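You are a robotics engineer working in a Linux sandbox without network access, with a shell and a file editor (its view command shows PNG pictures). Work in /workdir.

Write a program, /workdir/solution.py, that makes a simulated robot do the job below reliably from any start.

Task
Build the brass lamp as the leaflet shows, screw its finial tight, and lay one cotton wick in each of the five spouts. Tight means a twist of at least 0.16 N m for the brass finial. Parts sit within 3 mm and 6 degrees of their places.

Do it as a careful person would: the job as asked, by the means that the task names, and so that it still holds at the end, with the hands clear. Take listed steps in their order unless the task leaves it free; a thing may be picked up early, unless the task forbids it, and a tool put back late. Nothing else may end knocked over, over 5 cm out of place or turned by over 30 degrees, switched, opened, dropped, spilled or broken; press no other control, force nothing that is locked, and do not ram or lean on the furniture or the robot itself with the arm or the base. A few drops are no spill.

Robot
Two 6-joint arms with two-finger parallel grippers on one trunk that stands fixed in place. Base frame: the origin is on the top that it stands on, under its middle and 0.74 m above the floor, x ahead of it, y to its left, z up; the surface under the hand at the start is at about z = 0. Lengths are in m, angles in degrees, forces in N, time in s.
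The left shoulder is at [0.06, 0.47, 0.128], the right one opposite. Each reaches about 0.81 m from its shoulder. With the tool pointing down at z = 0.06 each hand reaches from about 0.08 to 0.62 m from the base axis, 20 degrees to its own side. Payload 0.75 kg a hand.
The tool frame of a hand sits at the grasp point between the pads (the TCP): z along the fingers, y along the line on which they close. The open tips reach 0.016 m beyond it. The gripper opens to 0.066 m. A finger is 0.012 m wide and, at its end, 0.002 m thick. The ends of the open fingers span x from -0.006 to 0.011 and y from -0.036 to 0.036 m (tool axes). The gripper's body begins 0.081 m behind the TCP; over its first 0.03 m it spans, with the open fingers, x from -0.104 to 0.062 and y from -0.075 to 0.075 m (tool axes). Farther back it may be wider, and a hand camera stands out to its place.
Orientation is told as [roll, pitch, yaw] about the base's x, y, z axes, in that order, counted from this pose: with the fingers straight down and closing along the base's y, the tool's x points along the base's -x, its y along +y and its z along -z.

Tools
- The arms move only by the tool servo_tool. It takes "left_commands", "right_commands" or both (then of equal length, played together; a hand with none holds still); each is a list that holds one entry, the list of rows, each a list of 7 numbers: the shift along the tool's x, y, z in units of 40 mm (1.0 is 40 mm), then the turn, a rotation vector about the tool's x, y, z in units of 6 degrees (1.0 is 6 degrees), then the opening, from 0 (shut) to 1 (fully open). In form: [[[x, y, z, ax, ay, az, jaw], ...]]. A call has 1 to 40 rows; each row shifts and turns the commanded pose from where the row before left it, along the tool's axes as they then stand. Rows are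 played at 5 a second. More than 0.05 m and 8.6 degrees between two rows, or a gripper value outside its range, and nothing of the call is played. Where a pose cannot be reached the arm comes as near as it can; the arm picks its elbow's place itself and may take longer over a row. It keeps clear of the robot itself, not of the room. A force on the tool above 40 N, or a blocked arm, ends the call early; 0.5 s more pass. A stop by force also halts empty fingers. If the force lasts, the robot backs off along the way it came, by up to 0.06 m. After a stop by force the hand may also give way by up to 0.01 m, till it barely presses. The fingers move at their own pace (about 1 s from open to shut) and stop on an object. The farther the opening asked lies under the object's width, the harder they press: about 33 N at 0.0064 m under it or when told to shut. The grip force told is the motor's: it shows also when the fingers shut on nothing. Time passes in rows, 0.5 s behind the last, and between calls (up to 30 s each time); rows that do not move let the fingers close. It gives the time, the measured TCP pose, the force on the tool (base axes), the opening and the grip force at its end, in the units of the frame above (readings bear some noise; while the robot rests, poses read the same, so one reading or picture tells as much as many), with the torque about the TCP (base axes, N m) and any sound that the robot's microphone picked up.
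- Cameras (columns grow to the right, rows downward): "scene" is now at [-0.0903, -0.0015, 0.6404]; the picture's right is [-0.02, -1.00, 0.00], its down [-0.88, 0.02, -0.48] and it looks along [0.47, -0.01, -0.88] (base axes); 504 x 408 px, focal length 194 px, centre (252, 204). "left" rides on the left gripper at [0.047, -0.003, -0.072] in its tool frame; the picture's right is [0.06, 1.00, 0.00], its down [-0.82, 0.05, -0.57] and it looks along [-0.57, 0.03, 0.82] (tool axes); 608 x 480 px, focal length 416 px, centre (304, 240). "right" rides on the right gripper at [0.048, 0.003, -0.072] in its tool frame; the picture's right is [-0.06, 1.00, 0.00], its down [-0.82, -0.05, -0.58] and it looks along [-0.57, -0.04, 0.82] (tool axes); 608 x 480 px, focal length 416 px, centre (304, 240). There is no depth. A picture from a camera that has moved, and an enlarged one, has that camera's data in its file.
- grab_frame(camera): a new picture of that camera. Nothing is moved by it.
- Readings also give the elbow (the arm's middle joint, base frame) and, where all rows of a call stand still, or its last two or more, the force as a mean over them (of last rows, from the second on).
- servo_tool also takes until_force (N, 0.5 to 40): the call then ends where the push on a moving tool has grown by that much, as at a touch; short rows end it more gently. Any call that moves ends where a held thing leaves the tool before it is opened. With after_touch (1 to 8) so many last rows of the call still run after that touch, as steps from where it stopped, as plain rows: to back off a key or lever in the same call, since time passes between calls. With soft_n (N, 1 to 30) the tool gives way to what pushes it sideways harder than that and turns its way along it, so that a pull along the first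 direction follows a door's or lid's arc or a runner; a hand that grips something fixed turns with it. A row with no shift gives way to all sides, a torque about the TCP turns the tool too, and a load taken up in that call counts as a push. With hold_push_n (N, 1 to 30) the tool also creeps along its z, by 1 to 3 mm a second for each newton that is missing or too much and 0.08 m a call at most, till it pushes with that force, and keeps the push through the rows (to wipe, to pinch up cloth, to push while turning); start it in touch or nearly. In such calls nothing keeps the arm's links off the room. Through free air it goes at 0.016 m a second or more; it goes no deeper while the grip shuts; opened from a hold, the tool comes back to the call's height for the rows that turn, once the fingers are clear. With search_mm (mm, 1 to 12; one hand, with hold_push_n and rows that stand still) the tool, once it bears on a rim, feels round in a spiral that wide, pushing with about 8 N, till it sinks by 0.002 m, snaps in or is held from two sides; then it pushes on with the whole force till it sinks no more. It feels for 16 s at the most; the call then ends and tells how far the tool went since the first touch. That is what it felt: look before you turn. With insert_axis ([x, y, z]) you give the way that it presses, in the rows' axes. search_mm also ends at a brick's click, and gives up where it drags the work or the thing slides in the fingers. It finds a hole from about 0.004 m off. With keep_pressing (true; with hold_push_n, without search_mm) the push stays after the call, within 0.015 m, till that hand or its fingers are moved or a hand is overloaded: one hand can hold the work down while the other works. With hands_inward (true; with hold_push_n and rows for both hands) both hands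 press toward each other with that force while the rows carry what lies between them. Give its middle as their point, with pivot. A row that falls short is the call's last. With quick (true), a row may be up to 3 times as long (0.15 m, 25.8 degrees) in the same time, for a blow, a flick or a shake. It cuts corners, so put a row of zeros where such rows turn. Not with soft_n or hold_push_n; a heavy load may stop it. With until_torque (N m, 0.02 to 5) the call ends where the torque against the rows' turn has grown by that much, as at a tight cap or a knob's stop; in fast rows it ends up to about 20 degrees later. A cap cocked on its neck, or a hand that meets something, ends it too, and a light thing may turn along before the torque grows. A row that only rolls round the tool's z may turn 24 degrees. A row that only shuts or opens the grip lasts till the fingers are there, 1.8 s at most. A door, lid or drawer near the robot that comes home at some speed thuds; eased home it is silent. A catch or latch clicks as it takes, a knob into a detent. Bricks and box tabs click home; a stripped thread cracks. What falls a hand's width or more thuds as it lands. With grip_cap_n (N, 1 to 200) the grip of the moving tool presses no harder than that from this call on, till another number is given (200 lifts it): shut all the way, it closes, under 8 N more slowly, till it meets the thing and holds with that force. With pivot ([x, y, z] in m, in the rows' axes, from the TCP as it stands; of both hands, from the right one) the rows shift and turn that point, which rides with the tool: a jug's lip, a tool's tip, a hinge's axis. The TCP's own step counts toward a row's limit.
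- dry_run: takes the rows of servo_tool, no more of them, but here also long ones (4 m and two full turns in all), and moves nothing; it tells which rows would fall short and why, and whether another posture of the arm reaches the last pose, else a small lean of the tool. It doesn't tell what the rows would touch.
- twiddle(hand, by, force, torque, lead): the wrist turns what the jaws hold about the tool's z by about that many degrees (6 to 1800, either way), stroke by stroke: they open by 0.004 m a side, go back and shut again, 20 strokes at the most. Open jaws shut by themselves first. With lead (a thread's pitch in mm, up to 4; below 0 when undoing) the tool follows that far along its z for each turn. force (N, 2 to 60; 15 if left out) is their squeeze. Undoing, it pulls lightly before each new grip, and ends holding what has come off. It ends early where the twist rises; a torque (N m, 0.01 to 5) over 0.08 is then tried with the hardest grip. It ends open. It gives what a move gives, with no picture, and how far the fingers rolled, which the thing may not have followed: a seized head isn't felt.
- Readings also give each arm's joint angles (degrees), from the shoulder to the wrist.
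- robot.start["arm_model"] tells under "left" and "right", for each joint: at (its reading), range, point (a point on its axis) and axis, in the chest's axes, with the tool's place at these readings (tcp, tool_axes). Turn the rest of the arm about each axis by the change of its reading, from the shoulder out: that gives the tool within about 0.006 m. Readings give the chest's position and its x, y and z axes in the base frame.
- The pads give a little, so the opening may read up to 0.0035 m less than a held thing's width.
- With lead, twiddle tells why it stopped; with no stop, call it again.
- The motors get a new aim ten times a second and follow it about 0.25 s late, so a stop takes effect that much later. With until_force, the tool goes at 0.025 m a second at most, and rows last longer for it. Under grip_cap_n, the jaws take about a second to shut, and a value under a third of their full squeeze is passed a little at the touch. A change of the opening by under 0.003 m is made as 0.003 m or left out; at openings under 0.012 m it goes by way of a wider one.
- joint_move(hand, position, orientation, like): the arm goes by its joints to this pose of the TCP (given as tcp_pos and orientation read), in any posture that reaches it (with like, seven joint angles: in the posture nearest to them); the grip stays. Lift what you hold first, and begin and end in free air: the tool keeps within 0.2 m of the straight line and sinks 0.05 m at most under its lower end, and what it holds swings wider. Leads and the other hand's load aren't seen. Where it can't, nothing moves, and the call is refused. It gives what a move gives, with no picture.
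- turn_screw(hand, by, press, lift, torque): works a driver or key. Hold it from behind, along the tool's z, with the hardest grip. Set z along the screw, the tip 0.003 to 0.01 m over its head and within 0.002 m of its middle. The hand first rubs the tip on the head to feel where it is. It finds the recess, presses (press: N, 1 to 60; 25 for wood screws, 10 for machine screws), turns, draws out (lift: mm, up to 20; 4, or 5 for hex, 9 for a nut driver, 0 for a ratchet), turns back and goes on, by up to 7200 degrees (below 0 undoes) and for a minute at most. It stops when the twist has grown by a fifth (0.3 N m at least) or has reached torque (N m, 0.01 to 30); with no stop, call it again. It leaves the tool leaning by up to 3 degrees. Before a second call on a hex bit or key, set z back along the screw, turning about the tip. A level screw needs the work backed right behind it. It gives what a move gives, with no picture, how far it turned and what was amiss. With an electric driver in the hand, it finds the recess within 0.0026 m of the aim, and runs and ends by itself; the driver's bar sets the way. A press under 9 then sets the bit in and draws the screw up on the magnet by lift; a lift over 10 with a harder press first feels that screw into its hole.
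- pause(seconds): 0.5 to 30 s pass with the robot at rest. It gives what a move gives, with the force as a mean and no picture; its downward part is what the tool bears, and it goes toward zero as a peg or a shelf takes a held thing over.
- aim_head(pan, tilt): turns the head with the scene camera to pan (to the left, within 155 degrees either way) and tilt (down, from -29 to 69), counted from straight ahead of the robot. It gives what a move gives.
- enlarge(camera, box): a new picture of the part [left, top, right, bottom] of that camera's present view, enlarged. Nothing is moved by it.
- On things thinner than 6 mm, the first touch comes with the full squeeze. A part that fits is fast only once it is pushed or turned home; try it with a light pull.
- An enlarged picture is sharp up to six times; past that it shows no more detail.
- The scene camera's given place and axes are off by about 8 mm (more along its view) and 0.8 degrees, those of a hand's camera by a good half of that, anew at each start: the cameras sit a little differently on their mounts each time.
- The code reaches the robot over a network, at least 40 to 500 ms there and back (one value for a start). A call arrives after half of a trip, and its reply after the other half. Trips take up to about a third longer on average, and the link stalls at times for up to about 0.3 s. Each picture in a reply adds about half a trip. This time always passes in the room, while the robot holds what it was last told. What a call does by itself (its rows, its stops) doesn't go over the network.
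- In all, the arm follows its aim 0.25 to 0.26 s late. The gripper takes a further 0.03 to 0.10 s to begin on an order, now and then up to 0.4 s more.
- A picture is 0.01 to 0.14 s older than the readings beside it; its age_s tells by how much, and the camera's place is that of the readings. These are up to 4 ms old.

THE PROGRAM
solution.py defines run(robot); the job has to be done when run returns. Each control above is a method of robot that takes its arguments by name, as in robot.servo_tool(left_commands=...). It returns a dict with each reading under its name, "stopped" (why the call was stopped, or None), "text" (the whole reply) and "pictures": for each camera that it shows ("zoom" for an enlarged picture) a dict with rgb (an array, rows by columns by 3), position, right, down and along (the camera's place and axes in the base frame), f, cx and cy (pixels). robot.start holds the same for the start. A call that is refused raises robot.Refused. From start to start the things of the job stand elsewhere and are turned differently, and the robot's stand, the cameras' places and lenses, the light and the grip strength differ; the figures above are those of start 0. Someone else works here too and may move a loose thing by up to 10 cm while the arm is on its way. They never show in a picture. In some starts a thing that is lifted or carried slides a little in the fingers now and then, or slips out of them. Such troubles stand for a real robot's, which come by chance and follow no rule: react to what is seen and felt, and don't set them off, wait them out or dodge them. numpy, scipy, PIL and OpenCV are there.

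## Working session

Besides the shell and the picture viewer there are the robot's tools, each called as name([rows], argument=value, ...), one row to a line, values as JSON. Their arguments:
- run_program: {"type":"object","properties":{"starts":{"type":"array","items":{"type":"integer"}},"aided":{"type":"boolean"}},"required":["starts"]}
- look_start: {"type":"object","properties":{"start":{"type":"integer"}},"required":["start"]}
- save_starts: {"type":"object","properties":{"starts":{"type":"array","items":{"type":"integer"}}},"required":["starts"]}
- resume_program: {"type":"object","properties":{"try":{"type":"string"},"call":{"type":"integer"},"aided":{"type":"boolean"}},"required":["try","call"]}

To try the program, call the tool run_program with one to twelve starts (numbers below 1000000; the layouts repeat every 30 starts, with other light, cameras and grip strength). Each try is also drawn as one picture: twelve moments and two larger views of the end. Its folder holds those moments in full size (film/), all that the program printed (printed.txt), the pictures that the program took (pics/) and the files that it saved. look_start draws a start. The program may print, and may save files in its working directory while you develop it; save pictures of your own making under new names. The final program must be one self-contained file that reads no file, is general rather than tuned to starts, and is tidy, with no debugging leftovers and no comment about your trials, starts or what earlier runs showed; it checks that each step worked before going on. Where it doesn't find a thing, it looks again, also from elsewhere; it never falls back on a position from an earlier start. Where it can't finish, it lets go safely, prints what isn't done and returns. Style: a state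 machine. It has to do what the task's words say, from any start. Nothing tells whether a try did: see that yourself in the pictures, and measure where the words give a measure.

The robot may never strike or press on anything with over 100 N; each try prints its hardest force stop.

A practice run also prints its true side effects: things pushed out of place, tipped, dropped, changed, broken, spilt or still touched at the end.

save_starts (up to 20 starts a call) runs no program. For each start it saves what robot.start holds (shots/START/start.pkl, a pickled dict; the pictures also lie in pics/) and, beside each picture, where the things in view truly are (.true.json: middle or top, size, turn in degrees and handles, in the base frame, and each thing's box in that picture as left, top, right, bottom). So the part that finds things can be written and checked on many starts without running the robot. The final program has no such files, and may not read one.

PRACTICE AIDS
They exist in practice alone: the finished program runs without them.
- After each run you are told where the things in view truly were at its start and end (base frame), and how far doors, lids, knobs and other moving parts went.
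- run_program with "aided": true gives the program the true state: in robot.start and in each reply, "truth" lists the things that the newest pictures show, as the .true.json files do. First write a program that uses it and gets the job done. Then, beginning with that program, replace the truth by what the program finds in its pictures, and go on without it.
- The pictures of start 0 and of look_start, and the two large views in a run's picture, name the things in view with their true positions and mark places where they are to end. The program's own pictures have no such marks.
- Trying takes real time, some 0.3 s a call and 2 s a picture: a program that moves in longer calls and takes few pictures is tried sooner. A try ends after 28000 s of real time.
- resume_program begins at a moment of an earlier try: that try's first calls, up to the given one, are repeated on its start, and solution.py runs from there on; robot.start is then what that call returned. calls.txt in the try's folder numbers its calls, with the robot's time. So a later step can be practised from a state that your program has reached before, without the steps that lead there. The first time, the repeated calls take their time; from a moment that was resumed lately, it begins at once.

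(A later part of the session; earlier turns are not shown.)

```bash
cd /workdir; cat src/d_shapes.py src/e_world.py
```

```text
# ---------------------------------------------------------------------------- the parts

def crease_edge(inner, outer):
    return is_brass(inner) * is_brass(outer)


def box_distance(points, middle, half):
    beyond = np.abs(points - middle) - half
    return norm(np.maximum(beyond, 0)) + np.minimum(beyond.max(-1), 0)


def rod_distance(points, start, end):
    span = end - start
    share = np.clip(np.sum((points - start) * span, -1) / (np.sum(span ** 2, -1) + 1e-12), 0, 1)
    return norm(points - start - share[..., None] * span)


class Shape:
    """A turned part, given by its profile (radius and height in mm) from the bottom up.

    grips pairs each height at which the fingers may hold it with how far their tips pass
    the axis; holes are the radii of the bore in its bottom and top face; hollow continues
    the profile inward from the top rim. The fingers open by play to let it go, and draw
    back by withdrawal.
    """
    CELL, BORDER = 0.5 * MM, 30 * MM

    def __init__(self, name, mass, profile, grips=(), holes=(3.6, 3.6), hollow=(), play=16, withdrawal=45):
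        self.name, self.mass = name, mass
        self.play, self.withdrawal = play * MM, withdrawal * MM
        self.profile, self.grips, self.holes = (np.array(v) * MM for v in (profile, grips, holes))
        self.radius, self.height = self.profile.max(0)
        self.middle = UP * self.height / 2
        self.reversible = np.allclose(self.profile[::-1] * [1, -1] + [0, self.height], self.profile)
        section = np.vstack([self.profile[0] * [0, 1], self.profile, self.profile[-1] * [0, 1]])
        self.normals = unit(np.diff(section, axis=0)[:, ::-1] * [1, -1])
        if hollow:
            section = np.vstack([section[:-1], np.array(hollow) * MM])
        self.floor = section[-1, 1]
        size = (np.array([self.height + self.BORDER, self.radius]) + self.BORDER) / self.CELL
        solid = np.zeros(size.astype(int), np.uint8)
        cv2.fillPoly(solid, [np.int32((section + [0, self.BORDER]) / self.CELL * 16)], 1, shift=4)
        self.field = self.CELL * (ndimage.distance_transform_edt(1 - solid)
                                  - ndimage.distance_transform_edt(solid) + solid)
        self.rests = self.resting_tilts(solid)

    def resting_tilts(self, solid):
        """The tilts of the axis at which the part lies still on a level top."""
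        rows, columns = np.nonzero(solid)
        balance = np.array([0, np.average(rows, weights=columns) * self.CELL - self.BORDER])
        corners = np.vstack([self.profile, self.profile * [-1, 1]])
        hull = corners[cv2.convexHull(np.float32(corners / MM), returnPoints=False)[:, 0]]
        tilts = set()
        for a, b in zip(hull, np.roll(hull, -1, 0)):
            along = unit(b - a)
            if -1 * MM < (balance - a) @ along < norm(b - a) + 1 * MM and norm(b - a) > 5.5 * MM:
                tilt = math.acos(along[0])
                tilts.add(round(min(tilt, math.pi - tilt) if self.reversible else tilt, 2))
        return np.array(sorted(tilts))

    def resting_axes(self):
        for tilt in self.rests:
            lying = 0.1 < tilt < math.pi - 0.1
            for yaw in range(0, 360, 15) if lying else [0]:
                yield turn(UP, yaw * DEG) @ turn(Y, tilt)

    def radius_at(self, height):
        return np.interp(height, self.profile[:, 1], self.profile[:, 0])

    def rings(self, count=24):
        around = heading(np.arange(count) * 2 * math.pi / count)
        return self.profile[:, :1, None] * around + self.profile[:, 1:, None] * UP

    def distance(self, points):
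        """Signed distance of points, given in the part's own axes, from its surface."""
        cell = np.stack([points[..., 2] + self.BORDER, np.hypot(points[..., 0], points[..., 1])], -1)
        cell /= self.CELL
        inside = np.clip(cell, 0, np.array(self.field.shape) - 1)
        index = np.rint(inside).astype(int)
        return self.field[index[..., 0], index[..., 1]] + self.CELL * norm(cell - inside)

    def against_background(self, eye, points, normals):
        """Which outline points have none of the part just outside them, seen from the eye."""
        points = points + 0.7 * MM * normals
        reach = max(2 * self.radius, self.height)
        steps = np.arange(-reach, reach, 2 * MM)[:, None]
        probes = points[:, None] + unit(points - eye)[:, None] * steps
        return self.distance(probes).min(1) > 0.1 * MM

    def silhouette(self, eye):
        facing = math.atan2(eye[1], eye[0])
        around = heading(facing + np.arange(0.5, 72) * 5 * DEG)
        points, tangents, outward = [], [], []
        for i, (radius, height) in enumerate(self.profile):
            circle = radius * around + height * UP
            faces = self.normals[i:i + 2, :1, None] * around + self.normals[i:i + 2, 1:, None] * UP
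            rim = np.prod(np.sum(faces * (eye - circle), -1), 0) < 0
            rim[::2] &= radius > 18 * MM
            points.append(circle[rim])
            tangents.append(np.cross(UP, around[rim]))
            outward.append(faces.sum(0)[rim])
        for a, b, (out, up) in zip(self.profile, self.profile[1:], self.normals[1:]):
            cosine = (out * a[0] - up * (eye[2] - a[1])) / (out * norm(eye[:2]) + 1e-12)
            count = round(norm(b - a) / (2 * MM))
            for side in (-1, 1) if abs(cosine) < 1 and count else ():
                radial = heading(facing + side * math.acos(cosine))
                plane = np.array([radial, UP])
                points.append((a + np.outer((np.arange(count) + 0.5) / count, b - a)) @ plane)
                tangents.append(np.tile((b - a) @ plane, (count, 1)))
                outward.append(np.tile([out, up] @ plane, (count, 1)))
        points, tangents, outward = map(np.vstack, (points, tangents, outward))
        return points, sight_normals(eye, points, tangents, outward)

    def face_edges(self, eye):
        """The bore and the near rim of the end face that is turned toward the eye."""
        around = heading(math.atan2(eye[1], eye[0]) + np.arange(-11.5, 12) * 15 * DEG)
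        for end, (radius, height), hole in zip((0, -1), self.profile[[0, -1]], self.holes):
            height = self.floor if end else height
            if hole and unit(eye - height * UP)[2] * self.normals[end, 1] > 0.15:
                circles = [(hole, around, hole_edge)]
                if radius < 0.03 and self.normals[end] @ self.normals[1 if end == 0 else -2] < 0.8:
                    circles.append((radius, around[7:17], crease_edge))
                for size, radial, judge in circles:
                    points = size * radial + height * UP
                    if self.distance(points + 4 * MM * unit(eye - points)).min() > 0:
                        yield points, sight_normals(eye, points, np.cross(UP, radial), radial), judge

    def outline(self, picture, pose, edge=brass_edge):
        eye = pose.inverse().at(picture.pose.p)
        points, normals = self.silhouette(eye)
        free = self.against_background(eye, points, normals)
        for points, normals, judge in [(points[free], normals[free], edge), *self.face_edges(eye)]:
            yield pose.apply(points), normals @ pose.R.T, judge

    def lumps(self):
        """Point sets whose convex hulls make up the part."""
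        rings = self.rings()
        return [rings[i:i + 2].reshape(-1, 3) for i in range(len(rings) - 1)]

    def paint(self, picture, pose, canvas, zoom=1.0, corner=0.0):
        for lump in self.lumps():
            pixels = (picture.project(pose.apply(lump)) - corner) * zoom
            cv2.fillConvexPoly(canvas, cv2.convexHull(np.int32(pixels * 8)), 1, shift=3)
        return canvas

    def balls(self):
        """A coarse cover of the part, for carrying it clear of other things."""
        points = np.vstack([self.rings(10).reshape(-1, 3) * [share, share, 1] for share in (0.4, 1)])
        return np.column_stack([points, np.full(len(points), self.radius / 4)])

    def grasps(self, tilts):
        """Tool poses in the part's axes for these tilts (degrees), and the fingers' width."""
        for height, overshoot in self.grips:
            for tilt in tilts:
                axes = tool_axes(0.0, tilt * DEG)
                yield (Pose(height * UP - axes @ (FINGERTIP - overshoot * UP), axes),
                       2 * self.radius_at(height))

    def spins(self):
        """The turns about its axis that leave the part looking the same."""
        return np.arange(0, 360, 10) * DEG


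class Dish(Shape):
    """The oil dish: a bowl with five spouts, which is held by its slanting wall."""
    SPOUT_AXES = turn(UP, np.arange(5) * 72 * DEG)
    # One side of a spout: root and tip of its upper edge, tip and root of its lower edge.
    SPOUT = np.array([[57.3, 8, 24.8], [68.6, 6.6, 22.7], [68.8, 6.6, 18.4], [55, 8, 16]]) * MM
    WALL, WALL_SLANT = np.array([54.3, 0, 20.5]) * MM, 23 * DEG

    def resting_axes(self):
        return (turn(UP, yaw * DEG) @ turn(Y, tilt) for tilt in (0, math.pi) for yaw in range(0, 72, 6))

    def distance(self, points):
        radius = np.hypot(points[..., 0], points[..., 1])
        angle = wrap(5 * np.arctan2(points[..., 1], points[..., 0])) / 5
        short = 69 * MM - radius * np.cos(angle)
        spout = np.maximum.reduce([
            np.abs(radius * np.sin(angle)) - 6.6 * MM - 0.12 * short, -short, short - 16 * MM,
            points[..., 2] - 22.7 * MM - 0.19 * short, 18.4 * MM - 0.176 * short - points[..., 2]])
        return np.minimum(super().distance(points), spout)

    def silhouette(self, eye):
        groups = [super().silhouette(eye)]
        left, right = self.SPOUT, self.SPOUT * [1, -1, 1]
        edges = [(side[a], side[b]) for side in (left, right) for a, b in ((0, 1), (2, 3))]
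        for axes in self.SPOUT_AXES:
            middle = axes @ (left.mean(0) * [1, 0, 1])
            for a, b in np.array(edges + [(left[2], right[2])]) @ axes.T:
                points = a + np.outer(np.linspace(0.15, 0.85, 4), b - a)
                groups.append((points, sight_normals(eye, points, b - a, points - middle)))
        return map(np.vstack, zip(*groups))

    def lumps(self):
        spout = np.vstack([self.SPOUT, self.SPOUT * [1, -1, 1]])
        return super().lumps() + [spout @ axes.T for axes in self.SPOUT_AXES]

    def grasps(self, tilts):
        for between in (29 * DEG, 43 * DEG):
            wall = Pose.upright(np.zeros(3), between) @ Pose(self.WALL, turn(Y, self.WALL_SLANT))
            for tilt in tilts:
                for yaw in (-90 * DEG, 90 * DEG) if abs(tilt) < 42 else ():
                    axes = tool_axes(yaw, tilt * DEG)
                    yield wall @ Pose(-axes @ (FINGERTIP - 4 * MM * UP), axes), 4 * MM

    def spins(self):
        return np.arange(5) * 72 * DEG


FOOT = Shape("foot", 1.0, [(66, 0), (66, 5), (60.5, 6.5), (60, 11), (45, 18), (28, 28), (28, 32)],
             holes=(0, 0))
BELL = Shape("bell piece", 0.1, [(26, 0), (26, 3), (24.4, 9.6), (21.4, 16), (17, 21), (12.6, 25),
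                                 (14, 28.5), (13.2, 32)], [(31.5, 6)])
LARGE_COLLAR = Shape("large collar", 0.1, [(13, 0), (26.3, 2), (27, 3), (27, 8), (26.3, 9), (13, 11)],
                     [(8, 5)])
VASE = Shape("vase piece", 0.1, [(11, 0), (15.5, 6), (17.3, 13), (14.5, 22), (10.7, 31), (11, 38),
                                 (12, 45)], [(42, 8)])
SMALL_COLLAR = Shape("small collar", 0.05, [(11, 0), (19.3, 2), (20, 3), (20, 8), (19.3, 9), (11, 11)],
                     [(8, 5)])
BEAD = Shape("stem bead", 0.05, [(10, 0), (14.2, 5), (15, 10), (14.2, 15), (10, 20)], [(11, 7)])
FLARED = Shape("flared piece", 0.05, [(13, 0), (13, 8), (22, 20), (22, 25)], [(22.5, 8)])
DISH = Dish("oil dish", 0.2, [(13, 0), (13, 4), (44, 8), (51, 11), (55, 17.5), (58, 25)],
            hollow=[(54.2, 25), (49, 12), (0, 12)])
SLEEVE = Shape("top sleeve", 0.03, [(10, 0), (11.5, 2.5), (11.5, 15.5), (10, 18)], [(11, 6)])
FINIAL = Shape("finial", 0.08, [(11.8, 0), (11.8, 16), (7, 16.1), (7, 18.5), (10.3, 23.5), (11.7, 28),
                                (9.8, 34.5), (6.3, 44), (0.9, 62)], [(11, 5), (28, 5)], holes=(3, 0))
WICK = Shape("wick", 0.0, [(3.2, 0), (3.2, 52)], [(19.5, 2.5)], holes=(0, 0), play=8, withdrawal=30)

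STACK = [BELL, LARGE_COLLAR, VASE, SMALL_COLLAR, BEAD, FLARED, DISH, SLEEVE]
SEATS = dict(zip(STACK + [FINIAL], BOARD_TOP + np.cumsum([part.floor for part in [FOOT] + STACK])))
ROD_RADIUS, ROD_TOP = 3 * MM, BOARD_TOP + 0.217
THREAD_RADIUS, THREAD_LENGTH, PITCH = 2.75 * MM, 11 * MM, 1 * MM
THREAD_START = ROD_TOP - 5 * MM  # the finial sinks this far before its thread takes
WICK_SEATS = Pose(np.zeros(3), Dish.SPOUT_AXES) @ Pose(np.array([20, 0, 15.2]) * MM, turn(Y, 80 * DEG))


# ---------------------------------------------------------------------------- the room

@dataclass(eq=False)
class Part:
    """A part and its pose: in the room or, while it is held, in the tool's axes."""
    shape: Shape
    pose: Pose
    score: float = 0.0

    @property
    def middle(self):
        return self.pose.at(self.shape.middle)

    @property
    def in_dish(self):
        return self.middle[2] > SEATS[DISH]


def balls_in(low, high, radius):
    """Balls (x, y, z, radius) that fill a box; all given in mm."""
    lines = [np.linspace(a + radius, b - radius, 1 + math.ceil((b - a - 2 * radius) / (1.7 * radius + 1)))
             for a, b in zip(low, high)]
    return np.stack(np.meshgrid(*lines, [radius]), -1).reshape(-1, 4) * MM


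def moved_balls(pose, balls):
    points = pose.apply(balls[..., :3])
    return np.concatenate([points, np.broadcast_to(balls[..., 3:], points.shape[:-1] + (1,))], -1)


FINGER_BALLS = np.vstack([
    balls_in((back, 0, z - half), (front, 2 * half, z + half), half) for z, back, front, half in (
        (15, -1.5, 7.7, 1), (11, -3, 9, 1.8), (6, -5, 10, 3), (-1, -7, 12, 4.5), (-11, -11, 14, 7),
        (-24, -16, 18, 9.5), (-40, -24, 22, 13), (-57, -29, 25, 15))])
BODY_BALLS = np.vstack([
    balls_in((-34, -77, -104), (22, 77, -70), 12),
    balls_in((-110, -28, -142), (-54, 28, -89), 14),
    balls_in((24, -23, -106), (66, 23, -68), 14),
    balls_in((-62, -18, -136), (-26, 18, -100), 18)])
WRIST_BALLS = balls_in((-38, -38, -235), (38, 38, -95), 38)


def hand_balls(width):
    finger = FINGER_BALLS + [0, width / 2, 0, 0]
    return np.vstack([finger, finger * [1, -1, 1, 1], BODY_BALLS, WRIST_BALLS])


def link_balls(arm, q):
    """Balls along the upper arm and the forearm."""
    elbow, wrist, _, _ = arm.linkage.chain(q + arm.calibration.offsets)
    shoulder = arm.linkage.shoulder
    points = np.stack([a + share * (b - a) for a, b in ((shoulder, elbow), (elbow, wrist))
                       for share in (0.17, 0.33, 0.5, 0.67, 0.83, 1)][2:], -2)
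    balls = np.concatenate([points, np.full(points.shape[:-1] + (1,), 0.04)], -1)
    return moved_balls(arm.calibration.base, balls)


def arm_balls(arm, q, width=FULL_OPENING, held=None):
    """The links, the hand and what it holds, as balls in the room."""
    hand = hand_balls(width)
    if held:
        hand = np.vstack([hand, moved_balls(held.pose, held.shape.balls())])
    return np.concatenate([link_balls(arm, q), moved_balls(arm.calibration.tool(q), hand)], -2)


def ball_gaps(these, those):
    """The gap between each of these balls and the nearest of those."""
    those = np.swapaxes(those, -1, -2)
    squares = (np.sum(these[..., :3] ** 2, -1, keepdims=True) - 2 * these[..., :3] @ those[..., :3, :]
               + np.sum(those[..., :3, :] ** 2, -2, keepdims=True))
    return (np.sqrt(np.maximum(squares, 0)) - these[..., 3:] - those[..., 3:, :]).min(-1)


def own_gap(arm, q):
    """The gap between the hand's body and the arm that carries it."""
    body = moved_balls(arm.calibration.tool(q), BODY_BALLS)
    return ball_gaps(link_balls(arm, q)[..., :-1, :], body).min(-1)


def hidden_by(balls, eye, points):
    """Which points lie behind any of the balls, seen from the eye."""
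    rays, centres = points - eye, balls[:, :3] - eye
    depth = unit(rays) @ centres.T
    aside = np.sum(centres ** 2, -1) - depth ** 2
    return np.any((aside < balls[:, 3] ** 2) & (depth > 0.02) & (depth < norm(rays)[:, None]), 1)


class World:
    """What is known of the room: the board, the loose parts and the lamp as far as built."""
    POST = np.array([[0, 0, -0.05], [0, 0, 0.05], [-0.08, 0, 0.65]])

    def __init__(self, board):
        self.board = board
        self.loose, self.built = [], []
        self.foot = self.rails = None
        self.doubtful = None  # a part that should be on the rod but hasn't been seen there

    @property
    def parts(self):
        return [part for part in [self.foot, self.doubtful, *self.built, *self.loose] if part]

    def confirm(self):
        self.built.append(self.doubtful)
        self.doubtful = None

    def on_board(self, points):
        return (points - self.board.p) @ self.board.R

    def rod(self, height):
        return flat(self.foot.pose.p) + height * UP

    def placed(self, shape):
        return next((part for part in self.built if part.shape is shape), None)

    def move_lamp(self, point):
        """Notes a new place of the foot, and so of all that sits on it."""
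        for part in self.parts[1:]:
            if part.in_dish or part not in self.loose:
                part.pose = part.pose.shifted(flat(point - self.foot.pose.p))
        self.foot = Part(FOOT, Pose.upright(flat(point) + BOARD_TOP * UP))

    def empty_seats(self):
        """Where the wicks are to lie in the spouts that have none yet."""
        seats = self.placed(DISH).pose @ WICK_SEATS
        wicks = [part.middle for part in self.built if part.shape is WICK]
        return [seats[k] for k in range(5) if all(norm(seats[k].at(WICK.middle) - wick) > 0.02 for wick in wicks)]

    def in_work_area(self, points):
        x, y = np.moveaxis(self.on_board(points)[..., :2], -1, 0)
        return (x > -0.3) & (x < BOARD_HALF[0] + 0.035) & (np.abs(y) < BOARD_HALF[1] + 0.1)

    def rails_distance(self, points):
        if self.rails is None:
            return np.inf
        return box_distance(np.abs(self.on_board(points) - self.rails), RAIL_OFFSET * X, RAIL_HALF)

    def ground_distance(self, points):
        local = self.on_board(points)
        board = box_distance(local, UP * (BOARD_TOP - 0.05), np.append(BOARD_HALF, 0.05))
        return np.minimum(np.minimum(local[..., 2], board), self.rails_distance(points))

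    def furniture_distance(self, points):
        """From the camera post, the arms' bases, the leaflet and what stands behind the board."""
        local = self.on_board(points)
        behind = local[..., 0] - BOARD_HALF[0] - 8 * MM
        leaflet = np.maximum.reduce([0.94 * (0.364 * local[..., 2] - behind), local[..., 2] - 0.27,
                                     np.abs(local[..., 1]) - 0.33])
        mirrored = np.abs(points) * Y + points * (X + UP)
        return np.minimum.reduce([
            leaflet, np.maximum(-behind + 0.01, local[..., 2] - 0.12),
            rod_distance(points, *self.POST[:2]) - 0.052, rod_distance(points, *self.POST[1:]) - 0.04,
            box_distance(mirrored, np.array([0, 0.47, 0]), np.array([0.135, 0.075, 0.02])),
            box_distance(mirrored, np.array([0.06, 0.47, 0.08]), np.array([0.05, 0.05, 0.08]))])

    def parts_distance(self, points, skip=()):
        """From the rod and the parts, up to 0.1 m."""
        distance = np.full(points.shape[:-1], 0.1)
        if self.foot and self.foot not in skip:
            rod = rod_distance(points, self.rod(0.03), self.rod(ROD_TOP - ROD_RADIUS)) - ROD_RADIUS
            distance = np.minimum(distance, rod)
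        for part in self.parts:
            if part not in skip:
                size = max(part.shape.radius, part.shape.height / 2)
                near = np.sum((points - part.middle) ** 2, -1) < (size + 0.08) ** 2
                local = (points[near] - part.pose.p) @ part.pose.R
                distance[near] = np.minimum(distance[near], part.shape.distance(local))
        return distance

    def gaps(self, balls, skip=()):
        """Each ball's gaps to the ground, to the furniture and to the parts."""
        points = balls[..., :3]
        return np.array([self.ground_distance(points), self.furniture_distance(points),
                         self.parts_distance(points, skip)]) - balls[..., 3]

    def rested(self, shape, pose, way=-UP):
        """The pose shifted along a downward direction until the part touches the ground."""
        points = shape.rings().reshape(-1, 3)
        for _ in range(6):
            gap = self.ground_distance(pose.apply(points)).min()
            pose = pose.shifted(way * gap / max(-way[2], 0.3))
        return pose

    def nearest_edge(self, shape, pose):
        """The direction of a board edge that the part may be leaning on, or None."""
        beyond = np.abs(self.on_board(pose.apply(shape.rings().reshape(-1, 3)))[:, :2]) - BOARD_HALF
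        if beyond.max(1).min() > 6 * MM or beyond.max() < -2 * MM:
            return None
        return self.board.R[:, 1 - np.argmax(beyond.max(0))]
```

```bash
cd /workdir; cat src/f_find.py src/h_rig.py
```

```text
# ---------------------------------------------------------------------------- finding things

def fit_part(shape, picture, pose, prior, search, screen=None, edge=brass_edge):
    """Fits a part within a search distance; screen holds balls that may hide some of it."""
    def outline(picture, pose):
        for points, normals, judge in shape.outline(picture, pose, edge):
            seen = slice(None) if screen is None else ~hidden_by(screen, picture.pose.p, points)
            yield points[seen], normals[seen], judge

    scale = picture.scale(pose.p)
    widest, finest = max(search * scale, 4), max(0.5 * MM * scale, 3)
    reaches = np.geomspace(widest, finest, 2 + int(math.log2(1 + widest / finest)))
    return fit_outline(outline, [picture], pose, prior, [*reaches, finest])


def bore_shows(shape, picture, pose):
    """How plainly a dark bore shows where the pose has one (0 to 1)."""
    for points, _, judge in shape.face_edges(pose.inverse().at(picture.pose.p)):
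        if judge is hole_edge:
            rim = pose.apply(points)
            inner, outer = (picture.sample(picture.project(rim.mean(0) + size * (rim - rim.mean(0))))
                            for size in (0.5, 1.6))
            return hole_edge(inner, outer).mean()
    return 0.0


def fit_resting(shape, picture, pose, world, search):
    """The best fit of a part that lies on the board, on the table or across an edge."""
    way = unit(pose.at(shape.middle) - picture.pose.p)
    starts, edge = [(pose, 0.3 * DEG)], world.nearest_edge(shape, world.rested(shape, pose, way))
    if edge is not None:
        middle = Pose(pose.at(shape.middle), np.eye(3))
        starts += [(middle @ Pose(np.zeros(3), turn(edge, lean * DEG)) @ middle.inverse() @ pose, 6 * DEG)
                   for lean in (0, -20, 20)]
    fits = []
    for pose, lean in starts:
        prior = spread(np.array([search, search, 0.7 * MM]), np.array([lean, lean, 15 * DEG]))
        for width in (search, search / 3):
            fit = fit_part(shape, picture, world.rested(shape, pose, way), prior, width)
            pose = fit.pose
        fits.append(Part(shape, pose, fit.support + 0.15 * bore_shows(shape, picture, pose)
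                         - 0.07 * (lean > 1 * DEG)))
        if fits[0].score > 0.95:
            break
    return max(fits, key=lambda part: part.score)


def brass_blobs(picture, world, known):
    """The brass areas of the work area, less the known parts: (corner, mask, spot) of each."""
    mask = is_brass(picture.rgb) > 0.5
    for part in known:
        mask &= part.shape.paint(picture, part.pose, np.zeros(mask.shape, np.uint8)) == 0
    mask[rows, columns] = world.in_work_area(picture.on_level(np.column_stack([columns, rows]), 0.02))
    labels, _ = ndimage.label(ndimage.binary_opening(ndimage.binary_fill_holes(mask), iterations=2))
    for label, box in enumerate(ndimage.find_objects(labels), 1):
        corner, blob = np.array([box[1].start, box[0].start]), labels[box] == label
        yield corner, blob, picture.on_level(corner + np.argwhere(blob).mean(0)[::-1], 0.025)


def match_silhouettes(picture, corner, blob, spot, shapes):
    """The shapes and resting poses whose silhouettes best match a brass area."""
    scale = picture.scale(spot)
    zoom, border, area = min(1.0, 700 / scale), int(0.012 * scale), blob.sum() / scale ** 2
    padded = cv2.resize(np.pad(blob, border).astype(np.float32), None, fx=zoom, fy=zoom,
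                        interpolation=cv2.INTER_AREA)
    matches = []
    for shape in shapes:
        half = int(1.35 * math.hypot(shape.radius, shape.height / 2) * scale * zoom) + 4
        for axes in shape.resting_axes() if area > shape.radius * shape.height else ():
            pose = Pose(spot - axes @ shape.middle, axes)
            inside = shape.paint(picture, pose, np.zeros((2 * half + 1,) * 2, np.uint8), zoom,
                                 picture.project(spot) - half / zoom)
            around = cv2.dilate(inside, np.ones((5, 5), np.uint8)) - inside
            kernel = inside / inside.sum() - 0.6 * around / max(around.sum(), 1)
            response = cv2.filter2D(padded, -1, kernel, borderType=cv2.BORDER_CONSTANT)
            _, score, _, place = cv2.minMaxLoc(response)
            middle = picture.on_level((np.array(place) + 0.5) / zoom - 0.5 + corner - border, 0.025)
            matches.append(Part(shape, pose.shifted(middle - spot), score + 0.04 * (axes[2, 2] > 0.99)))
    kept = []
    for match in sorted(matches, key=lambda match: -match.score):
        if match.score > max(0.55, kept[0].score - 0.15 if kept else 0) and len(kept) < 6 and all(
                other.shape is not match.shape or angle_between(match.pose.axis, other.pose.axis) > 0.7
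                for other in kept):
            kept.append(match)
    return kept


def recognise(pictures, shapes, world, known=()):
    """Finds at most one part of each shape among the brass things in these pictures."""
    found = []
    for least in (0.8, 0.68, 0.58):
        missing = [shape for shape in shapes if all(part.shape is not shape for part in found)]
        candidates, spots = [], []
        for picture in pictures if missing else ():
            for corner, blob, spot in brass_blobs(picture, world, [*known, *found]):
                whole = corner.min() > 1 and np.all(corner + blob.shape[::-1] < picture.size - 1)
                if any(norm(spot - other) < 0.01 for other in spots) or (least > 0.7 and not whole):
                    continue
                spots += [spot] * bool(whole)
                for match in match_silhouettes(picture, corner, blob, spot, missing):
                    part = fit_resting(match.shape, picture, match.pose, world, 4 * MM)
                    part.score = 0.6 * part.score + 0.4 * match.score
                    candidates.append((part, picture))
        for part, picture in sorted(candidates, key=lambda entry: -entry[0].score):
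            taken, own = np.zeros((2, *picture.rgb.shape[:2]), np.uint8)
            for other in found:
                other.shape.paint(picture, other.pose, taken)
            part.shape.paint(picture, part.pose, own)
            if (part.score > least and (own & taken).sum() < 0.4 * own.sum()
                    and all(other.shape is not part.shape for other in found)):
                found.append(part)
    return found


def is_cotton(rgb):
    return (rgb[..., 1] > 70) & (redness(rgb) < 0.2) & (yellowness(rgb) < 0.3)


def find_wicks(picture, world):
    """The wicks that lie on the board."""
    mask = is_cotton(picture.rgb) & ~ndimage.binary_dilation(
        ndimage.binary_opening(is_brass(picture.rgb) > 0.5, iterations=2), iterations=2)
    local = world.on_board(picture.on_level(np.column_stack([columns, rows]), BOARD_TOP))
    mask[rows, columns] = np.all(np.abs(local[:, :2]) < BOARD_HALF - 2 * MM, 1)
    labels, _ = ndimage.label(ndimage.binary_closing(mask, iterations=2))
    for label, box in enumerate(ndimage.find_objects(labels), 1):
        rows, columns = np.nonzero(labels[box] == label)
        if len(rows) < 40:
            continue
        pixels = np.column_stack([columns + box[1].start, rows + box[0].start])
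        on_rails = (world.rails is None
                    or world.rails_distance(picture.on_level(pixels.mean(0), RAIL_TOP)) < RAIL_OFFSET)
        height = (RAIL_TOP if on_rails else BOARD_TOP) + WICK.radius
        points = picture.on_level(pixels, height)
        centre = points.mean(0)
        along = np.linalg.eigh(np.cov(points.T))[1][:, 2]
        ends = np.percentile((points - centre) @ along, [0.5, 99.5])
        width = np.std((points - centre) @ np.cross(UP, along))
        if (abs(np.ptp(ends) - WICK.height) < 0.009 and 1.1 * MM < width < 3 * MM
                and norm(flat(centre - world.foot.pose.p)) > FOOT.radius):
            yield Part(WICK, Pose.along(centre + (ends.mean() - WICK.height / 2) * along, along))


def wicks_in_dish(picture, dish):
    """The poses, in the dish's axes, of the wicks that a picture from above shows in it."""
    seat, cell = WICK_SEATS[0], 0.5 * MM
    slope = seat.axis[2] / seat.axis[0]

    def raised(points):
        """At the height of a seated wick's axis."""
        heights = seat.p[2] + slope * np.maximum(norm(flat(points)) - seat.p[0], 0)
        return flat(points) + heights[..., None] * UP

    line = np.arange(-75 * MM, 75 * MM, cell)
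    grid = raised(np.stack(np.meshgrid(line, line, [0.0]), -1)[:, :, 0])
    turned = grid[:, :, None, None] @ Dish.SPOUT_AXES
    in_spout = (np.abs(turned[..., 0, 1]) < 5.5 * MM) & (turned[..., 0, 0] > 0) & (turned[..., 0, 0] < 73 * MM)
    mask = is_cotton(picture.sample(picture.project(dish.apply(grid))))
    mask &= (norm(flat(grid)) < 55 * MM) | in_spout.any(-1)
    finial = FINIAL.paint(picture, dish.shifted((SEATS[FINIAL] - SEATS[DISH]) * UP),
                          np.zeros(picture.rgb.shape[:2], np.uint8))
    hidden = cv2.remap(finial, *np.float32(np.moveaxis(picture.project(dish.apply(grid)), -1, 0)),
                       cv2.INTER_NEAREST) > 0
    mask = ndimage.binary_opening(ndimage.binary_closing(mask & ~hidden, iterations=2), iterations=2)
    labels, count = ndimage.label(mask)
    keep(kind="wickmask", mask=np.packbits(mask), hidden=np.packbits(hidden))  # dev
    for label in range(1, count + 1):
        points = grid[labels == label]
        if len(points) * cell ** 2 < 110 * MM ** 2:
            continue
        centre = points.mean(0)
        along = np.linalg.eigh(np.cov(points.T))[1][:, 2]
        along = along * np.sign(along @ flat(centre))
        inner, outer = np.percentile((points - centre) @ along, [0.3, 99.7])
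        cut = ndimage.binary_dilation(hidden, iterations=3)[labels == label].sum() > 3
        log("  blob", centre / MM, "ends %.1f %.1f" % (inner / MM, outer / MM), "width %.1f" % (np.std((points - centre) @ np.cross(UP, along)) / MM), cut)  # dev
        if np.std((points - centre) @ np.cross(UP, along)) < 3 * MM and outer - inner < WICK.height + 8 * MM:
            yield Pose.along(centre + (outer - WICK.height if cut else inner) * along, along)


def rod_offset(picture, foot, heights, search, screen):
    """How far aside the rod stands in a picture: direction, distance and edge strength."""
    aside = unit(np.cross(foot + heights[0] * UP - picture.pose.p, UP))
    step = 0.1 * MM
    offsets = np.arange(-round(search / step) - 40, round(search / step) + 41) * step
    points = foot + np.arange(*heights, 0.25 * MM)[:, None, None] * UP + offsets[:, None] * aside
    points = points[picture.shows(points).all(1)
                    & ~hidden_by(screen, picture.pose.p, points[:, len(offsets) // 2])]
    if len(points) < 16:
        return aside, 0.0, 0.0
    strip = ndimage.uniform_filter1d(np.log(picture.sample(picture.project(points)) + 12), 8, axis=0)
    edges = np.sqrt(np.minimum(norm(strip[:, 4:] - strip[:, :-4]), 0.3)).mean(0) ** 2
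    half = round((THREAD_RADIUS if heights[0] > ROD_TOP - 1.5 * THREAD_LENGTH else ROD_RADIUS) / step)
    pairs = ndimage.gaussian_filter1d(np.sqrt(edges[2 * half:] * edges[:-2 * half]), 1.5)
    best = np.argmax(pairs)
    return aside, offsets[best + half + 2], pairs[best]


# ---------------------------------------------------------------------------- the robot

class Rig:
    """The two arms and three cameras, and the moves and looks that the steps share."""

    def __init__(self, robot):
        self.robot = robot
        self.arms = {name: Arm(robot, name) for name in ("left", "right")}
        self.lenses = {name: Picture(data) for name, data in robot.start["pictures"].items()}
        self.head = self.world = None
        self.room, self.random = 0.035, np.random.default_rng(0)

    def other(self, arm):
        return self.arms["left" if arm.name == "right" else "right"]

    def look(self, camera, target=None, half=0.0):
        """A new picture; with a target, enlarged to show that far round it."""
        arm = self.arms.get(camera)
        if target is None:
            picture = Picture(self.robot.grab_frame(camera=camera)["pictures"][camera])
        else:
            lens = self.lenses[camera]
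            lens.pose = arm.calibration.camera(arm.q) if arm else self.head
            reach = lens.size * np.clip(half * lens.scale(target) / lens.size[1], 1 / 12, 0.5)
            middle = np.clip(lens.project(target), reach, lens.size - reach)
            box = np.rint([*(middle - reach), *(middle + reach)]).astype(int).tolist()
            picture = Picture(self.robot.enlarge(camera=camera, box=box)["pictures"]["zoom"])
        if arm:
            arm.q = arm.linkage.inverse(picture.told @ arm.calibration.told_mount.inverse())
            picture.pose = arm.calibration.camera(arm.q)
        elif self.head:
            picture.pose = self.head
        return picture

    def travel(self, arm, goal, speed=0.04):
        """Takes the arm to these joint angles, moving the other one away if it is in the way."""
        if not arm.linkage.allows(goal, 0):
            raise Setback(f"the {arm.name} arm can't reach there")
        if not arm.tracked:
            arm.jump(arm.q)
        if np.abs(goal - arm.q).max() < 0.5 * DEG:
            return
        other = self.other(arm)
        for room in (self.room, self.room / 2, self.room / 4):
            for make_way in (False, True):
                others = arm_balls(other, other.q, other.width, other.held)
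                blocked = ball_gaps(arm_balls(arm, goal, arm.jaw, arm.held), others).min() < 0.01
                if (make_way or blocked) and not other.held and not arm.parking:
                    self.park(other)
                    others = arm_balls(other, other.q, other.width)
                route = plan_route(self.world, arm, goal, others, room, self.random)
                if route is not None:
                    arm.follow(arm.timed(route, speed), still=1)
                    arm.tracked = np.abs(arm.q - goal).max() < 3 * DEG
                    if not arm.tracked:
                        raise Setback(f"the {arm.name} arm didn't arrive")
                    return
        arm.shunned.append(goal)
        raise Setback(f"the {arm.name} arm finds no free way")

    def park(self, arm):
        """Puts the hand high up on its own side, out of the head camera's view of the board."""
        arm.parking = True
        try:
            self.travel(arm, np.radians([-10 * arm.side, -20, 100, 0, 80, 0]))
        finally:
            arm.parking = False

    def clear_hands(self):
        for arm in self.arms.values():
            self.park(arm)

    def find_board(self):
        for tilt in (None, 60, 69, 50):
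            if tilt:
                self.robot.aim_head(pan=0, tilt=tilt)
            self.head = None
            picture = self.look("scene")
            board = find_board(picture)
            if board:
                board = self.world.board if self.world and self.world.foot else board
                fit = sight_board(picture, board, (0.01, 1 * DEG), (12, 6, 3, 2))
                log("board", board.p, fit.support)  # dev
                if fit.support > 0.4:
                    self.head = corrected_camera(picture, fit)
                    return board
        raise Setback("the work board isn't in sight")

    def calibrate(self, arm):
        """Finds where the hand and its camera truly are, from the fingers and the board's edges."""
        calibration = arm.calibration = Calibration(arm.linkage, arm.calibration.told_mount)
        views = []

        def sight(q, picture, sure):
            picture.pose = calibration.camera(q)
            fit = sight_board(picture, self.world.board, *(
                ((0.004, 1 * DEG), (15, 6, 3)) if sure else ((0.012, 3 * DEG), (60, 25, 8, 4, 3))))
            if fit.support * fit.count > 15:
                calibration.add_board(q, picture, fit)

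        for goal in plan_calibration(self.world, arm, self.random):
            try:
                self.travel(arm, goal)
            except Setback as setback:
                log("calibration view skipped", setback)  # dev
                continue
            picture = self.look(arm.name)
            picture.pose = calibration.mount
            eye = Pose(picture.pose.p, np.eye(3))
            fit = fit_outline(lambda picture, pose: finger_outline(picture, pose @ eye.inverse(), arm.width),
                              [picture], eye, spread(0.006, 0.8 * DEG), (40, 20, 8, 4, 3), trust=4)
            if fit.support > 0.4:
                calibration.add_fingers(picture, fit)
                calibration.solve()
            views.append((arm.q, picture))
            sight(*views[-1], len(calibration.sightings) > 3)
            calibration.solve()
            log("cal", len(views), fit.support, np.degrees(calibration.offsets))  # dev
        for _ in range(2):
            calibration.sightings = []
            for view in views:
                sight(*view, True)
            misfits = calibration.solve()
        log("calibrated", arm.name, misfits, np.degrees(calibration.offsets), calibration.values[6:9] / MM, np.degrees(calibration.values[9:12]), calibration.values[12:15] / MM)  # dev
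        if (np.sum(misfits < 6) < 5 or not calibration.finger_sightings
                or np.abs(calibration.values / calibration.DOUBT).max() > 5):
            calibration.set(np.zeros(18))
            raise Setback(f"the {arm.name} arm's views of the board don't agree")
        arm.calibrated = True

    def hand_screen(self, *arms):
        """The hands as balls that may hide things from a camera, less the camera's own housing."""
        return np.vstack([moved_balls(arm.pose, hand_balls(arm.width)) for arm in arms])
```

```bash
cd /workdir; cat src/g_plan.py
```

```text
# ---------------------------------------------------------------------------- planning

def picking_play(part):
    """How much wider than the part the fingers open to take it."""
    return part.shape.play if part.in_dish else 16 * MM


def posture_cost(arm, q):
    """Low for postures in which the arm moves freely and precisely, infinite if forbidden."""
    _, _, elbow, forearm, wrist, hand = np.moveaxis(np.abs(q) / DEG, -1, 0)
    cost = (2 * ramp(wrist, 35, 11) + ramp(wrist, 112, 124) + 3 * ramp(elbow, 40, 20)
            + 2 * ramp(elbow, 140, 156) + (forearm / 90) ** 2 + ramp(hand, 130, 171))
    for shunned in arm.shunned:
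        cost = cost + 4 * ramp(norm(q - shunned), 45 * DEG, 15 * DEG)
    return np.where(arm.linkage.allows(q, 4 * DEG), cost, np.inf)


def rate(world, arm, stages, width=FULL_OPENING, skip=(), others=None, room=1 * MM):
    """The cost of passing the tool through the stages, each a list of candidate poses.

    It is infinite where a pose is out of reach or leaves less than room to something.
    """
    q = np.stack([arm.joints(stage) for stage in stages], 1)
    cost = posture_cost(arm, q).max(1)
    cost[np.abs(np.diff(q, axis=1)).max((1, 2), initial=0) > 70 * DEG] = np.inf
    for stage in range(len(stages)):
        left = np.nonzero(np.isfinite(cost))[0]
        for some in np.array_split(left, 1 + len(left) // 300) if len(left) else ():
            balls = arm_balls(arm, q[some, stage], width)
            ground, furniture, parts = world.gaps(balls, skip).min(-1)
            gap = np.minimum.reduce([furniture, parts, own_gap(arm, q[some, stage]) + room + 0.008])
            if others is not None:
                gap = np.minimum(gap, ball_gaps(balls, others).min(-1) - 0.012)
            clear = (gap > room) & (ground > room / 2)
            cost[some] += np.where(clear, 3 * ramp(gap, room + 0.012, room) / len(stages), np.inf)
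    return cost


def backed_off(tool, distance=0.05):
    """The pose from which the tool approaches a grasp, and to which it withdraws."""
    return tool.shifted(distance * (0.15 * UP - tool.axis))


@dataclass
class Transfer:
    """How an arm takes a part (grip: the tool in the part's axes) and where it lets it go."""
    cost: float
    arm: Arm
    part: Part
    grip: Pose
    width: float
    goal: Pose


def plan_transfer(world, arms, part, grasps, goals, goal_costs, hover):
    """The cheapest way to bring a part to one of the goals, coming down from the height hover."""
    shape, best = part.shape, None
    grasps = [(grip, width) for grip, width in grasps
              if np.min(shape.distance(grip.apply(hand_balls(width + 3 * MM)[:, :3]))
                        - hand_balls(width)[:, 3]) > -0.5 * MM]
    grips, width = Pose.stack([grip for grip, _ in grasps]), max(width for _, width in grasps)
    turns = Pose.upright(np.zeros(3), shape.spins())
    if shape.reversible:
        over = Pose(shape.height * UP, turn(X, math.pi)) @ turns
        turns = Pose(np.vstack([turns.p, over.p]), np.vstack([turns.R, over.R]))

    def askew(tools):
        """A cost for fingers that don't close level with each other."""
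        return (np.maximum(np.abs(tools.R[:, 2, 1]) - abs(grips.R[0, 2, 1]), 0) / 0.25) ** 2

    picks = (part.pose @ turns @ grips[:, None]).flattened()
    for arm in arms:
        stages = [picks, backed_off(picks, 0.025), backed_off(picks), picks.shifted(0.04 * UP)]
        crossing = 3 * ramp(-arm.side * part.middle[1], -0.05, 0.2)
        pick_costs = askew(picks) + crossing + rate(world, arm, stages, width + picking_play(part), [part])
        pick_costs = pick_costs.reshape(len(grasps), -1)
        for index in np.argsort(pick_costs.min(1)):
            cost, taken = pick_costs[index].min(), turns[np.argmin(pick_costs[index])]
            if cost >= (best.cost if best else np.inf):
                break
            grip, places = taken @ grips[index], goals @ grips[index]
            above = places.shifted(np.outer(hover - goals.p[:, 2], UP))
            stages = [places, backed_off(places, shape.withdrawal), Pose((places.p + above.p) / 2, places.R),
                      above]
            costs = (cost + goal_costs + askew(places) + rate(world, arm, stages, width + shape.play, [part])
                     + 0.25 * np.nan_to_num(norm(arm.joints(places) - arm.joints(part.pose @ grip))))
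            if costs.min() < (best.cost if best else np.inf):
                best = Transfer(costs.min(), arm, part, grip, width, goals[np.argmin(costs)] @ taken.inverse())
    return best


def plan_threading(world, arms, part):
    """To the rod; where the hand can't follow all the way, the part slides the rest."""
    slides = np.array([1, 10, 20, 30, 40, 55])[:, None] * MM
    spins = np.arange(0, 360, 10) * DEG
    goals = Pose.upright(world.rod(SEATS[part.shape] + slides[..., None]), spins).flattened()
    return plan_transfer(world, arms, part, part.shape.grasps(range(-30, 61, 5)), goals,
                         (goals.p[:, 2] - SEATS[part.shape]) / 0.012, ROD_TOP + 0.02)


def plan_wick(world, arms, wick, seat):
    """To its seat in the dish, rolled about its length if that helps the arm."""
    goals = (seat @ Pose.upright(np.zeros(3), np.arange(0, 360, 10) * DEG)).shifted(2 * MM * UP)
    return plan_transfer(world, arms, wick, WICK.grasps([*range(-135, -44, 5), *range(45, 136, 5)]), goals,
                         0.0, seat.p[2] + 0.04)


@dataclass
class Stroke:
    """How an arm turns the finial: with the tool at this tilt, half either way from a heading."""
    arm: Arm
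    tilt: int
    yaw: float
    half: float

    @property
    def step(self):
        """The turn per row that keeps the wrist at an easy pace."""
        return min(22 * DEG, 0.065 / max(math.sin(self.tilt * DEG), 0.01))

    @property
    def pace(self):
        return self.half / (20 + 4 * self.half / self.step)

    def tool(self, point):
        """The tool's pose in the middle of a stroke, with the finial's foot at that point."""
        return Pose.upright(point, self.yaw) @ next(FINIAL.grasps([self.tilt]))[0]


def plan_strokes(world, arms, skip):
    """The longest sweep about the rod for each arm and each tilt, the quickest first."""
    yaws, strokes = np.arange(0, 360, 5) * DEG, []
    for arm in arms:
        for tilt in range(0, 41, 5):
            stages = [Stroke(arm, tilt, yaws, 0).tool(world.rod(z)) for z in (ROD_TOP + 5 * MM, SEATS[FINIAL])]
            q = arm.joints(stages[0])
            free = np.isfinite(rate(world, arm, stages, 2 * FINIAL.radius + FINIAL.play, skip))
            free &= (q[:, 2] > 27 * DEG) & (q[:, 4] > 20 * DEG)
            onward = free & np.roll(free, -1) & (np.abs(np.roll(q, -1, 0) - q).max(1) < 15 * DEG)
            runs = [np.argmin(np.roll(onward, -first)) for first in range(len(yaws))]
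            half = min(max(runs) * 2.5 * DEG, 150 * DEG)
            if half > 15 * DEG:
                strokes.append(Stroke(arm, tilt, yaws[np.argmax(runs)] + max(runs) * 2.5 * DEG, half))
    return sorted(strokes, key=lambda stroke: -stroke.pace)


def plan_screwing(world, stroke, part):
    """To the rod's tip, held as the stroke needs it."""
    goals = Pose.upright(world.rod(ROD_TOP), np.array([stroke.yaw]))
    return plan_transfer(world, [stroke.arm], part, [next(FINIAL.grasps([stroke.tilt]))], goals, 0.0,
                         ROD_TOP + 0.02)


def free_spots(world, part, taker, count=10):
    """Roomy places on the board, near the lamp or near the arm that is to take the part next."""
    grid = np.stack(np.meshgrid(np.arange(-0.1, 0.091, 0.03), np.arange(-0.24, 0.241, 0.03), BOARD_TOP), -1)
    spots = world.board.apply(grid.reshape(-1, 3))
    size = max(part.shape.radius, part.shape.height / 2) + 0.01
    gap = np.minimum(world.parts_distance(spots + 0.015 * UP, [part]), world.rails_distance(spots)) - size
    cost = 2 * ramp(gap, 0.045, 0) + norm(flat(spots - world.foot.pose.p)) / 0.15
    if taker:
        cost += 8 * ramp(norm(flat(spots - taker.linkage.shoulder)), 0.35, 0.65)
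    order = [index for index in np.argsort(cost) if gap[index] > 0]
    chosen = []
    for index in order:
        if len(chosen) < count and all(norm(spots[index] - spots[other]) > 0.05 for other in chosen):
            chosen.append(index)
    return spots[chosen], cost[chosen]


def plan_standing(world, arms, part, taker=None):
    """To a free place on the board, upright."""
    spots, costs = free_spots(world, part, taker)
    goals = Pose.upright(spots[:, None], np.arange(0, 360, 20) * DEG).flattened()
    return plan_transfer(world, arms, part, part.shape.grasps(range(-60, 71, 5)), goals,
                         np.repeat(costs, 18), 0.06)


def plan_laying(world, arms, part, taker=None):
    """To a free place, on its side with its top toward a shoulder, where it is easily stood up."""
    shape, goals, goal_costs = part.shape, [], []
    tilt = shape.rests[np.argmin(np.abs(shape.rests - math.pi / 2))]
    for spot, cost in zip(*free_spots(world, part, taker)):
        toward = min((arm.linkage.shoulder - spot for arm in arms), key=norm)
        for yaw in math.atan2(toward[1], toward[0]) + np.array([-30, 30]) * DEG:
            for spin in (0, math.pi):
                axes = turn(UP, yaw) @ turn(Y, tilt) @ turn(UP, spin)
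                goals.append(world.rested(shape, Pose(spot + 0.03 * UP - axes @ shape.middle, axes)))
                goal_costs.append(cost)
    return plan_transfer(world, arms, part, shape.grasps(range(-170, 181, 10)), Pose.stack(goals),
                         np.array(goal_costs), 0.07)


def viewpoints(arm, targets, yaws, tilts, distances, dip=0.0):
    """Tool poses whose camera has a target at dip beyond its middle, away from the fingers."""
    mount = arm.calibration.mount
    offsets = mount.p + np.outer(distances, turn(Y, dip) @ mount.axis)
    axes = tool_axes(np.radians(yaws)[:, None], np.radians(tilts)).reshape(-1, 1, 3, 3)
    return Pose(np.reshape(targets, (-1, 1, 1, 3)) - (axes @ offsets[..., None])[..., 0], axes).flattened()


def plan_calibration(world, arm, random, count=7):
    """Postures that look at the board's corners and edges and differ as much as they can."""
    spots = np.array([[-1, 1, 0], [1, 1, 0], [-1, 0.4, 0], [1, 0.3, 0]]) * [*BOARD_HALF, 0] * [1, arm.side, 1]
    poses = viewpoints(arm, world.board.apply(spots), range(0, 360, 20), (-10, 10, 30, 45), (0.2, 0.3), 8 * DEG)
    cost = rate(world, arm, [poses], room=0.035) + 0.5 * random.random(len(poses.p))
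    cost[poses.p[:, 2] < 0.08] = np.inf
    q = arm.joints(poses[cost < min(cost.min() + 2.5, 1e3)])
    chosen = [arm.q]
    for _ in range(count if len(q) else 0):
        apart = norm((q[:, None] - np.array(chosen)) * [1.5, 1.5, 1, 1, 1, 0.5]).min(1)
        chosen.append(q[np.argmax(apart)])
    tour, chosen = chosen[:1], chosen[1:]
    while chosen:
        tour.append(chosen.pop(np.argmin(norm(np.array(chosen) - tour[-1]))))
    return tour[1:]


def plan_view(world, arm, target, tilts, distances, dip=8 * DEG):
    """The easiest posture from which the camera sees the target, or None."""
    poses = viewpoints(arm, target, range(0, 360, 20), tilts, distances, dip)
    cost = rate(world, arm, [poses], room=0.02)
    return arm.joints(poses[np.argmin(cost)]) if np.isfinite(cost.min()) else None


def plan_watching(world, arm, slopes, points, others, screen, wanted):
    """A posture from which the camera sees the points at the rod's tip from the side.

    slopes are the angles (degrees) at which it may look down, others balls to keep clear of
    and screen those that may hide the points. The view should show offsets along wanted.
    """
    target = world.rod(ROD_TOP + 0.01)
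    poses = viewpoints(arm, target, range(0, 360, 10), 47 - np.array(slopes), (0.19, 0.23), 8 * DEG)
    poses = Pose(np.vstack([poses.p, arm.pose.p]), np.vstack([poses.R, arm.pose.R[None]]))
    cost = rate(world, arm, [poses], others=others, room=0.008)
    cameras = poses @ arm.calibration.mount
    sights = target - cameras.p
    slope = angle_between(sights[-1], UP) / DEG - 90
    stays = (angle_between(cameras.axis[-1], sights[-1]) < 12 * DEG and norm(sights[-1]) < 0.25
             and min(slopes) - 3 < slope < max(slopes) + 3)
    cost[-1] += -2 if stays else np.inf
    across = norm(np.cross(unit(flat(sights)), wanted))
    cost += norm(wanted) * (6 * ramp(across, 0.95, 0.5) + 20 * ramp(across, 0.5, 0))
    for index in np.nonzero(np.isfinite(cost))[0]:
        cost[index] += 5 * hidden_by(screen, cameras.p[index], points).mean()
    if not np.isfinite(cost.min()):
        raise Setback(f"the {arm.name} hand finds no place to watch the rod from")
    return arm.joints(poses[np.argmin(cost)])


def waypoints_near(arm, ends, random, count=70):
    """Random postures round each end of a route and above the way between them."""
    sizes = random.choice([0.02, 0.04, 0.08], (count, 1))
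    twists = sizes * (random.normal(size=(count, 6)) * [1, 1, 0.7, 3, 3, 3] + [0, 0, 1.2, 0, 0, 0])
    twists[:3] = np.outer([0.05, 0.12, 0.2], [0, 0, 1, 0, 0, 0])
    between = ends[0] + random.random((count, 6)) * (ends[1] - ends[0])
    between += random.random((count, 1)) * (np.radians([0, -25, 100, 0, 85, 0]) - between) * [0, 1, 1, 1, 1, 0]
    between[:, 0] += random.normal(size=count) * 20 * DEG
    q = np.vstack([between] + [arm.joints(arm.calibration.tool(end).nudged(twists)) for end in ends])
    return q[arm.linkage.allows(q)]


def plan_route(world, arm, goal, others, room, random):
    """Waypoints that take the arm to the goal's joint angles, or None."""
    def measure(q):
        balls = arm_balls(arm, q, max(arm.width, arm.jaw), arm.held)
        return balls[..., :3], np.vstack([world.gaps(balls), [ball_gaps(balls, others) - 0.01]])

    def free(q):
        """Where every ball keeps the room, or gains on what little it has at the ends."""
        places, gaps = measure(q)
        needed = np.minimum(*(gap - 2 * MM + 0.25 * norm(places - place) for place, gap in zip(
            end_places, np.moveaxis(end_gaps, 1, 0)[:, :, None])))
        return (own_gap(arm, q) > own_room) & np.all(gaps > np.minimum(needed, room), (0, 2))

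    def obstacle(a, b):
        """A posture between a and b that isn't free, or None."""
        path = np.linspace(a, b, 3 + int(np.abs(b - a) @ [0.5, 0.5, 0.4, 0.2, 0.2, 0.1] / 0.02))[1:-1]
        for some in (path[::5], path):
            blocked = some[~free(some)]
            if len(blocked):
                return blocked[len(blocked) // 2]
        return None

    ends = np.array([arm.q, goal])
    end_places, end_gaps = measure(ends)
    own_room = min(0, own_gap(arm, ends).min() - 3 * MM)
    if obstacle(*ends) is None:
        return ends[1:]
    nodes = waypoints_near(arm, ends, random)
    nodes = np.vstack([ends, nodes[free(nodes)]])
    weights = np.array([2, 2, 2, 1, 1, 0.5])
    starts = (nodes * weights)[:, None]
    stops = starts.swapaxes(0, 1)
    lengths = norm(stops - starts) + 0.3
    checked = np.zeros(lengths.shape, bool)
    for _ in range(150):
        onward, route = dijkstra(lengths, indices=1, return_predecessors=True)[1], [0]
        if onward[0] < 0:
            break
        while route[-1] != 1:
            route.append(onward[route[-1]])
        for a, b in sorted(zip(route, route[1:]), key=min):
            blocked = None if checked[a, b] else obstacle(nodes[a], nodes[b])
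            if blocked is not None:
                lengths[a, b] = lengths[b, a] = np.inf
                lengths += 0.3 * ~checked * ramp(rod_distance(blocked * weights, starts, stops), 0.35, 0)
                break
            checked[a, b] = checked[b, a] = True
        else:
            return nodes[route[1:]]
    return None
```

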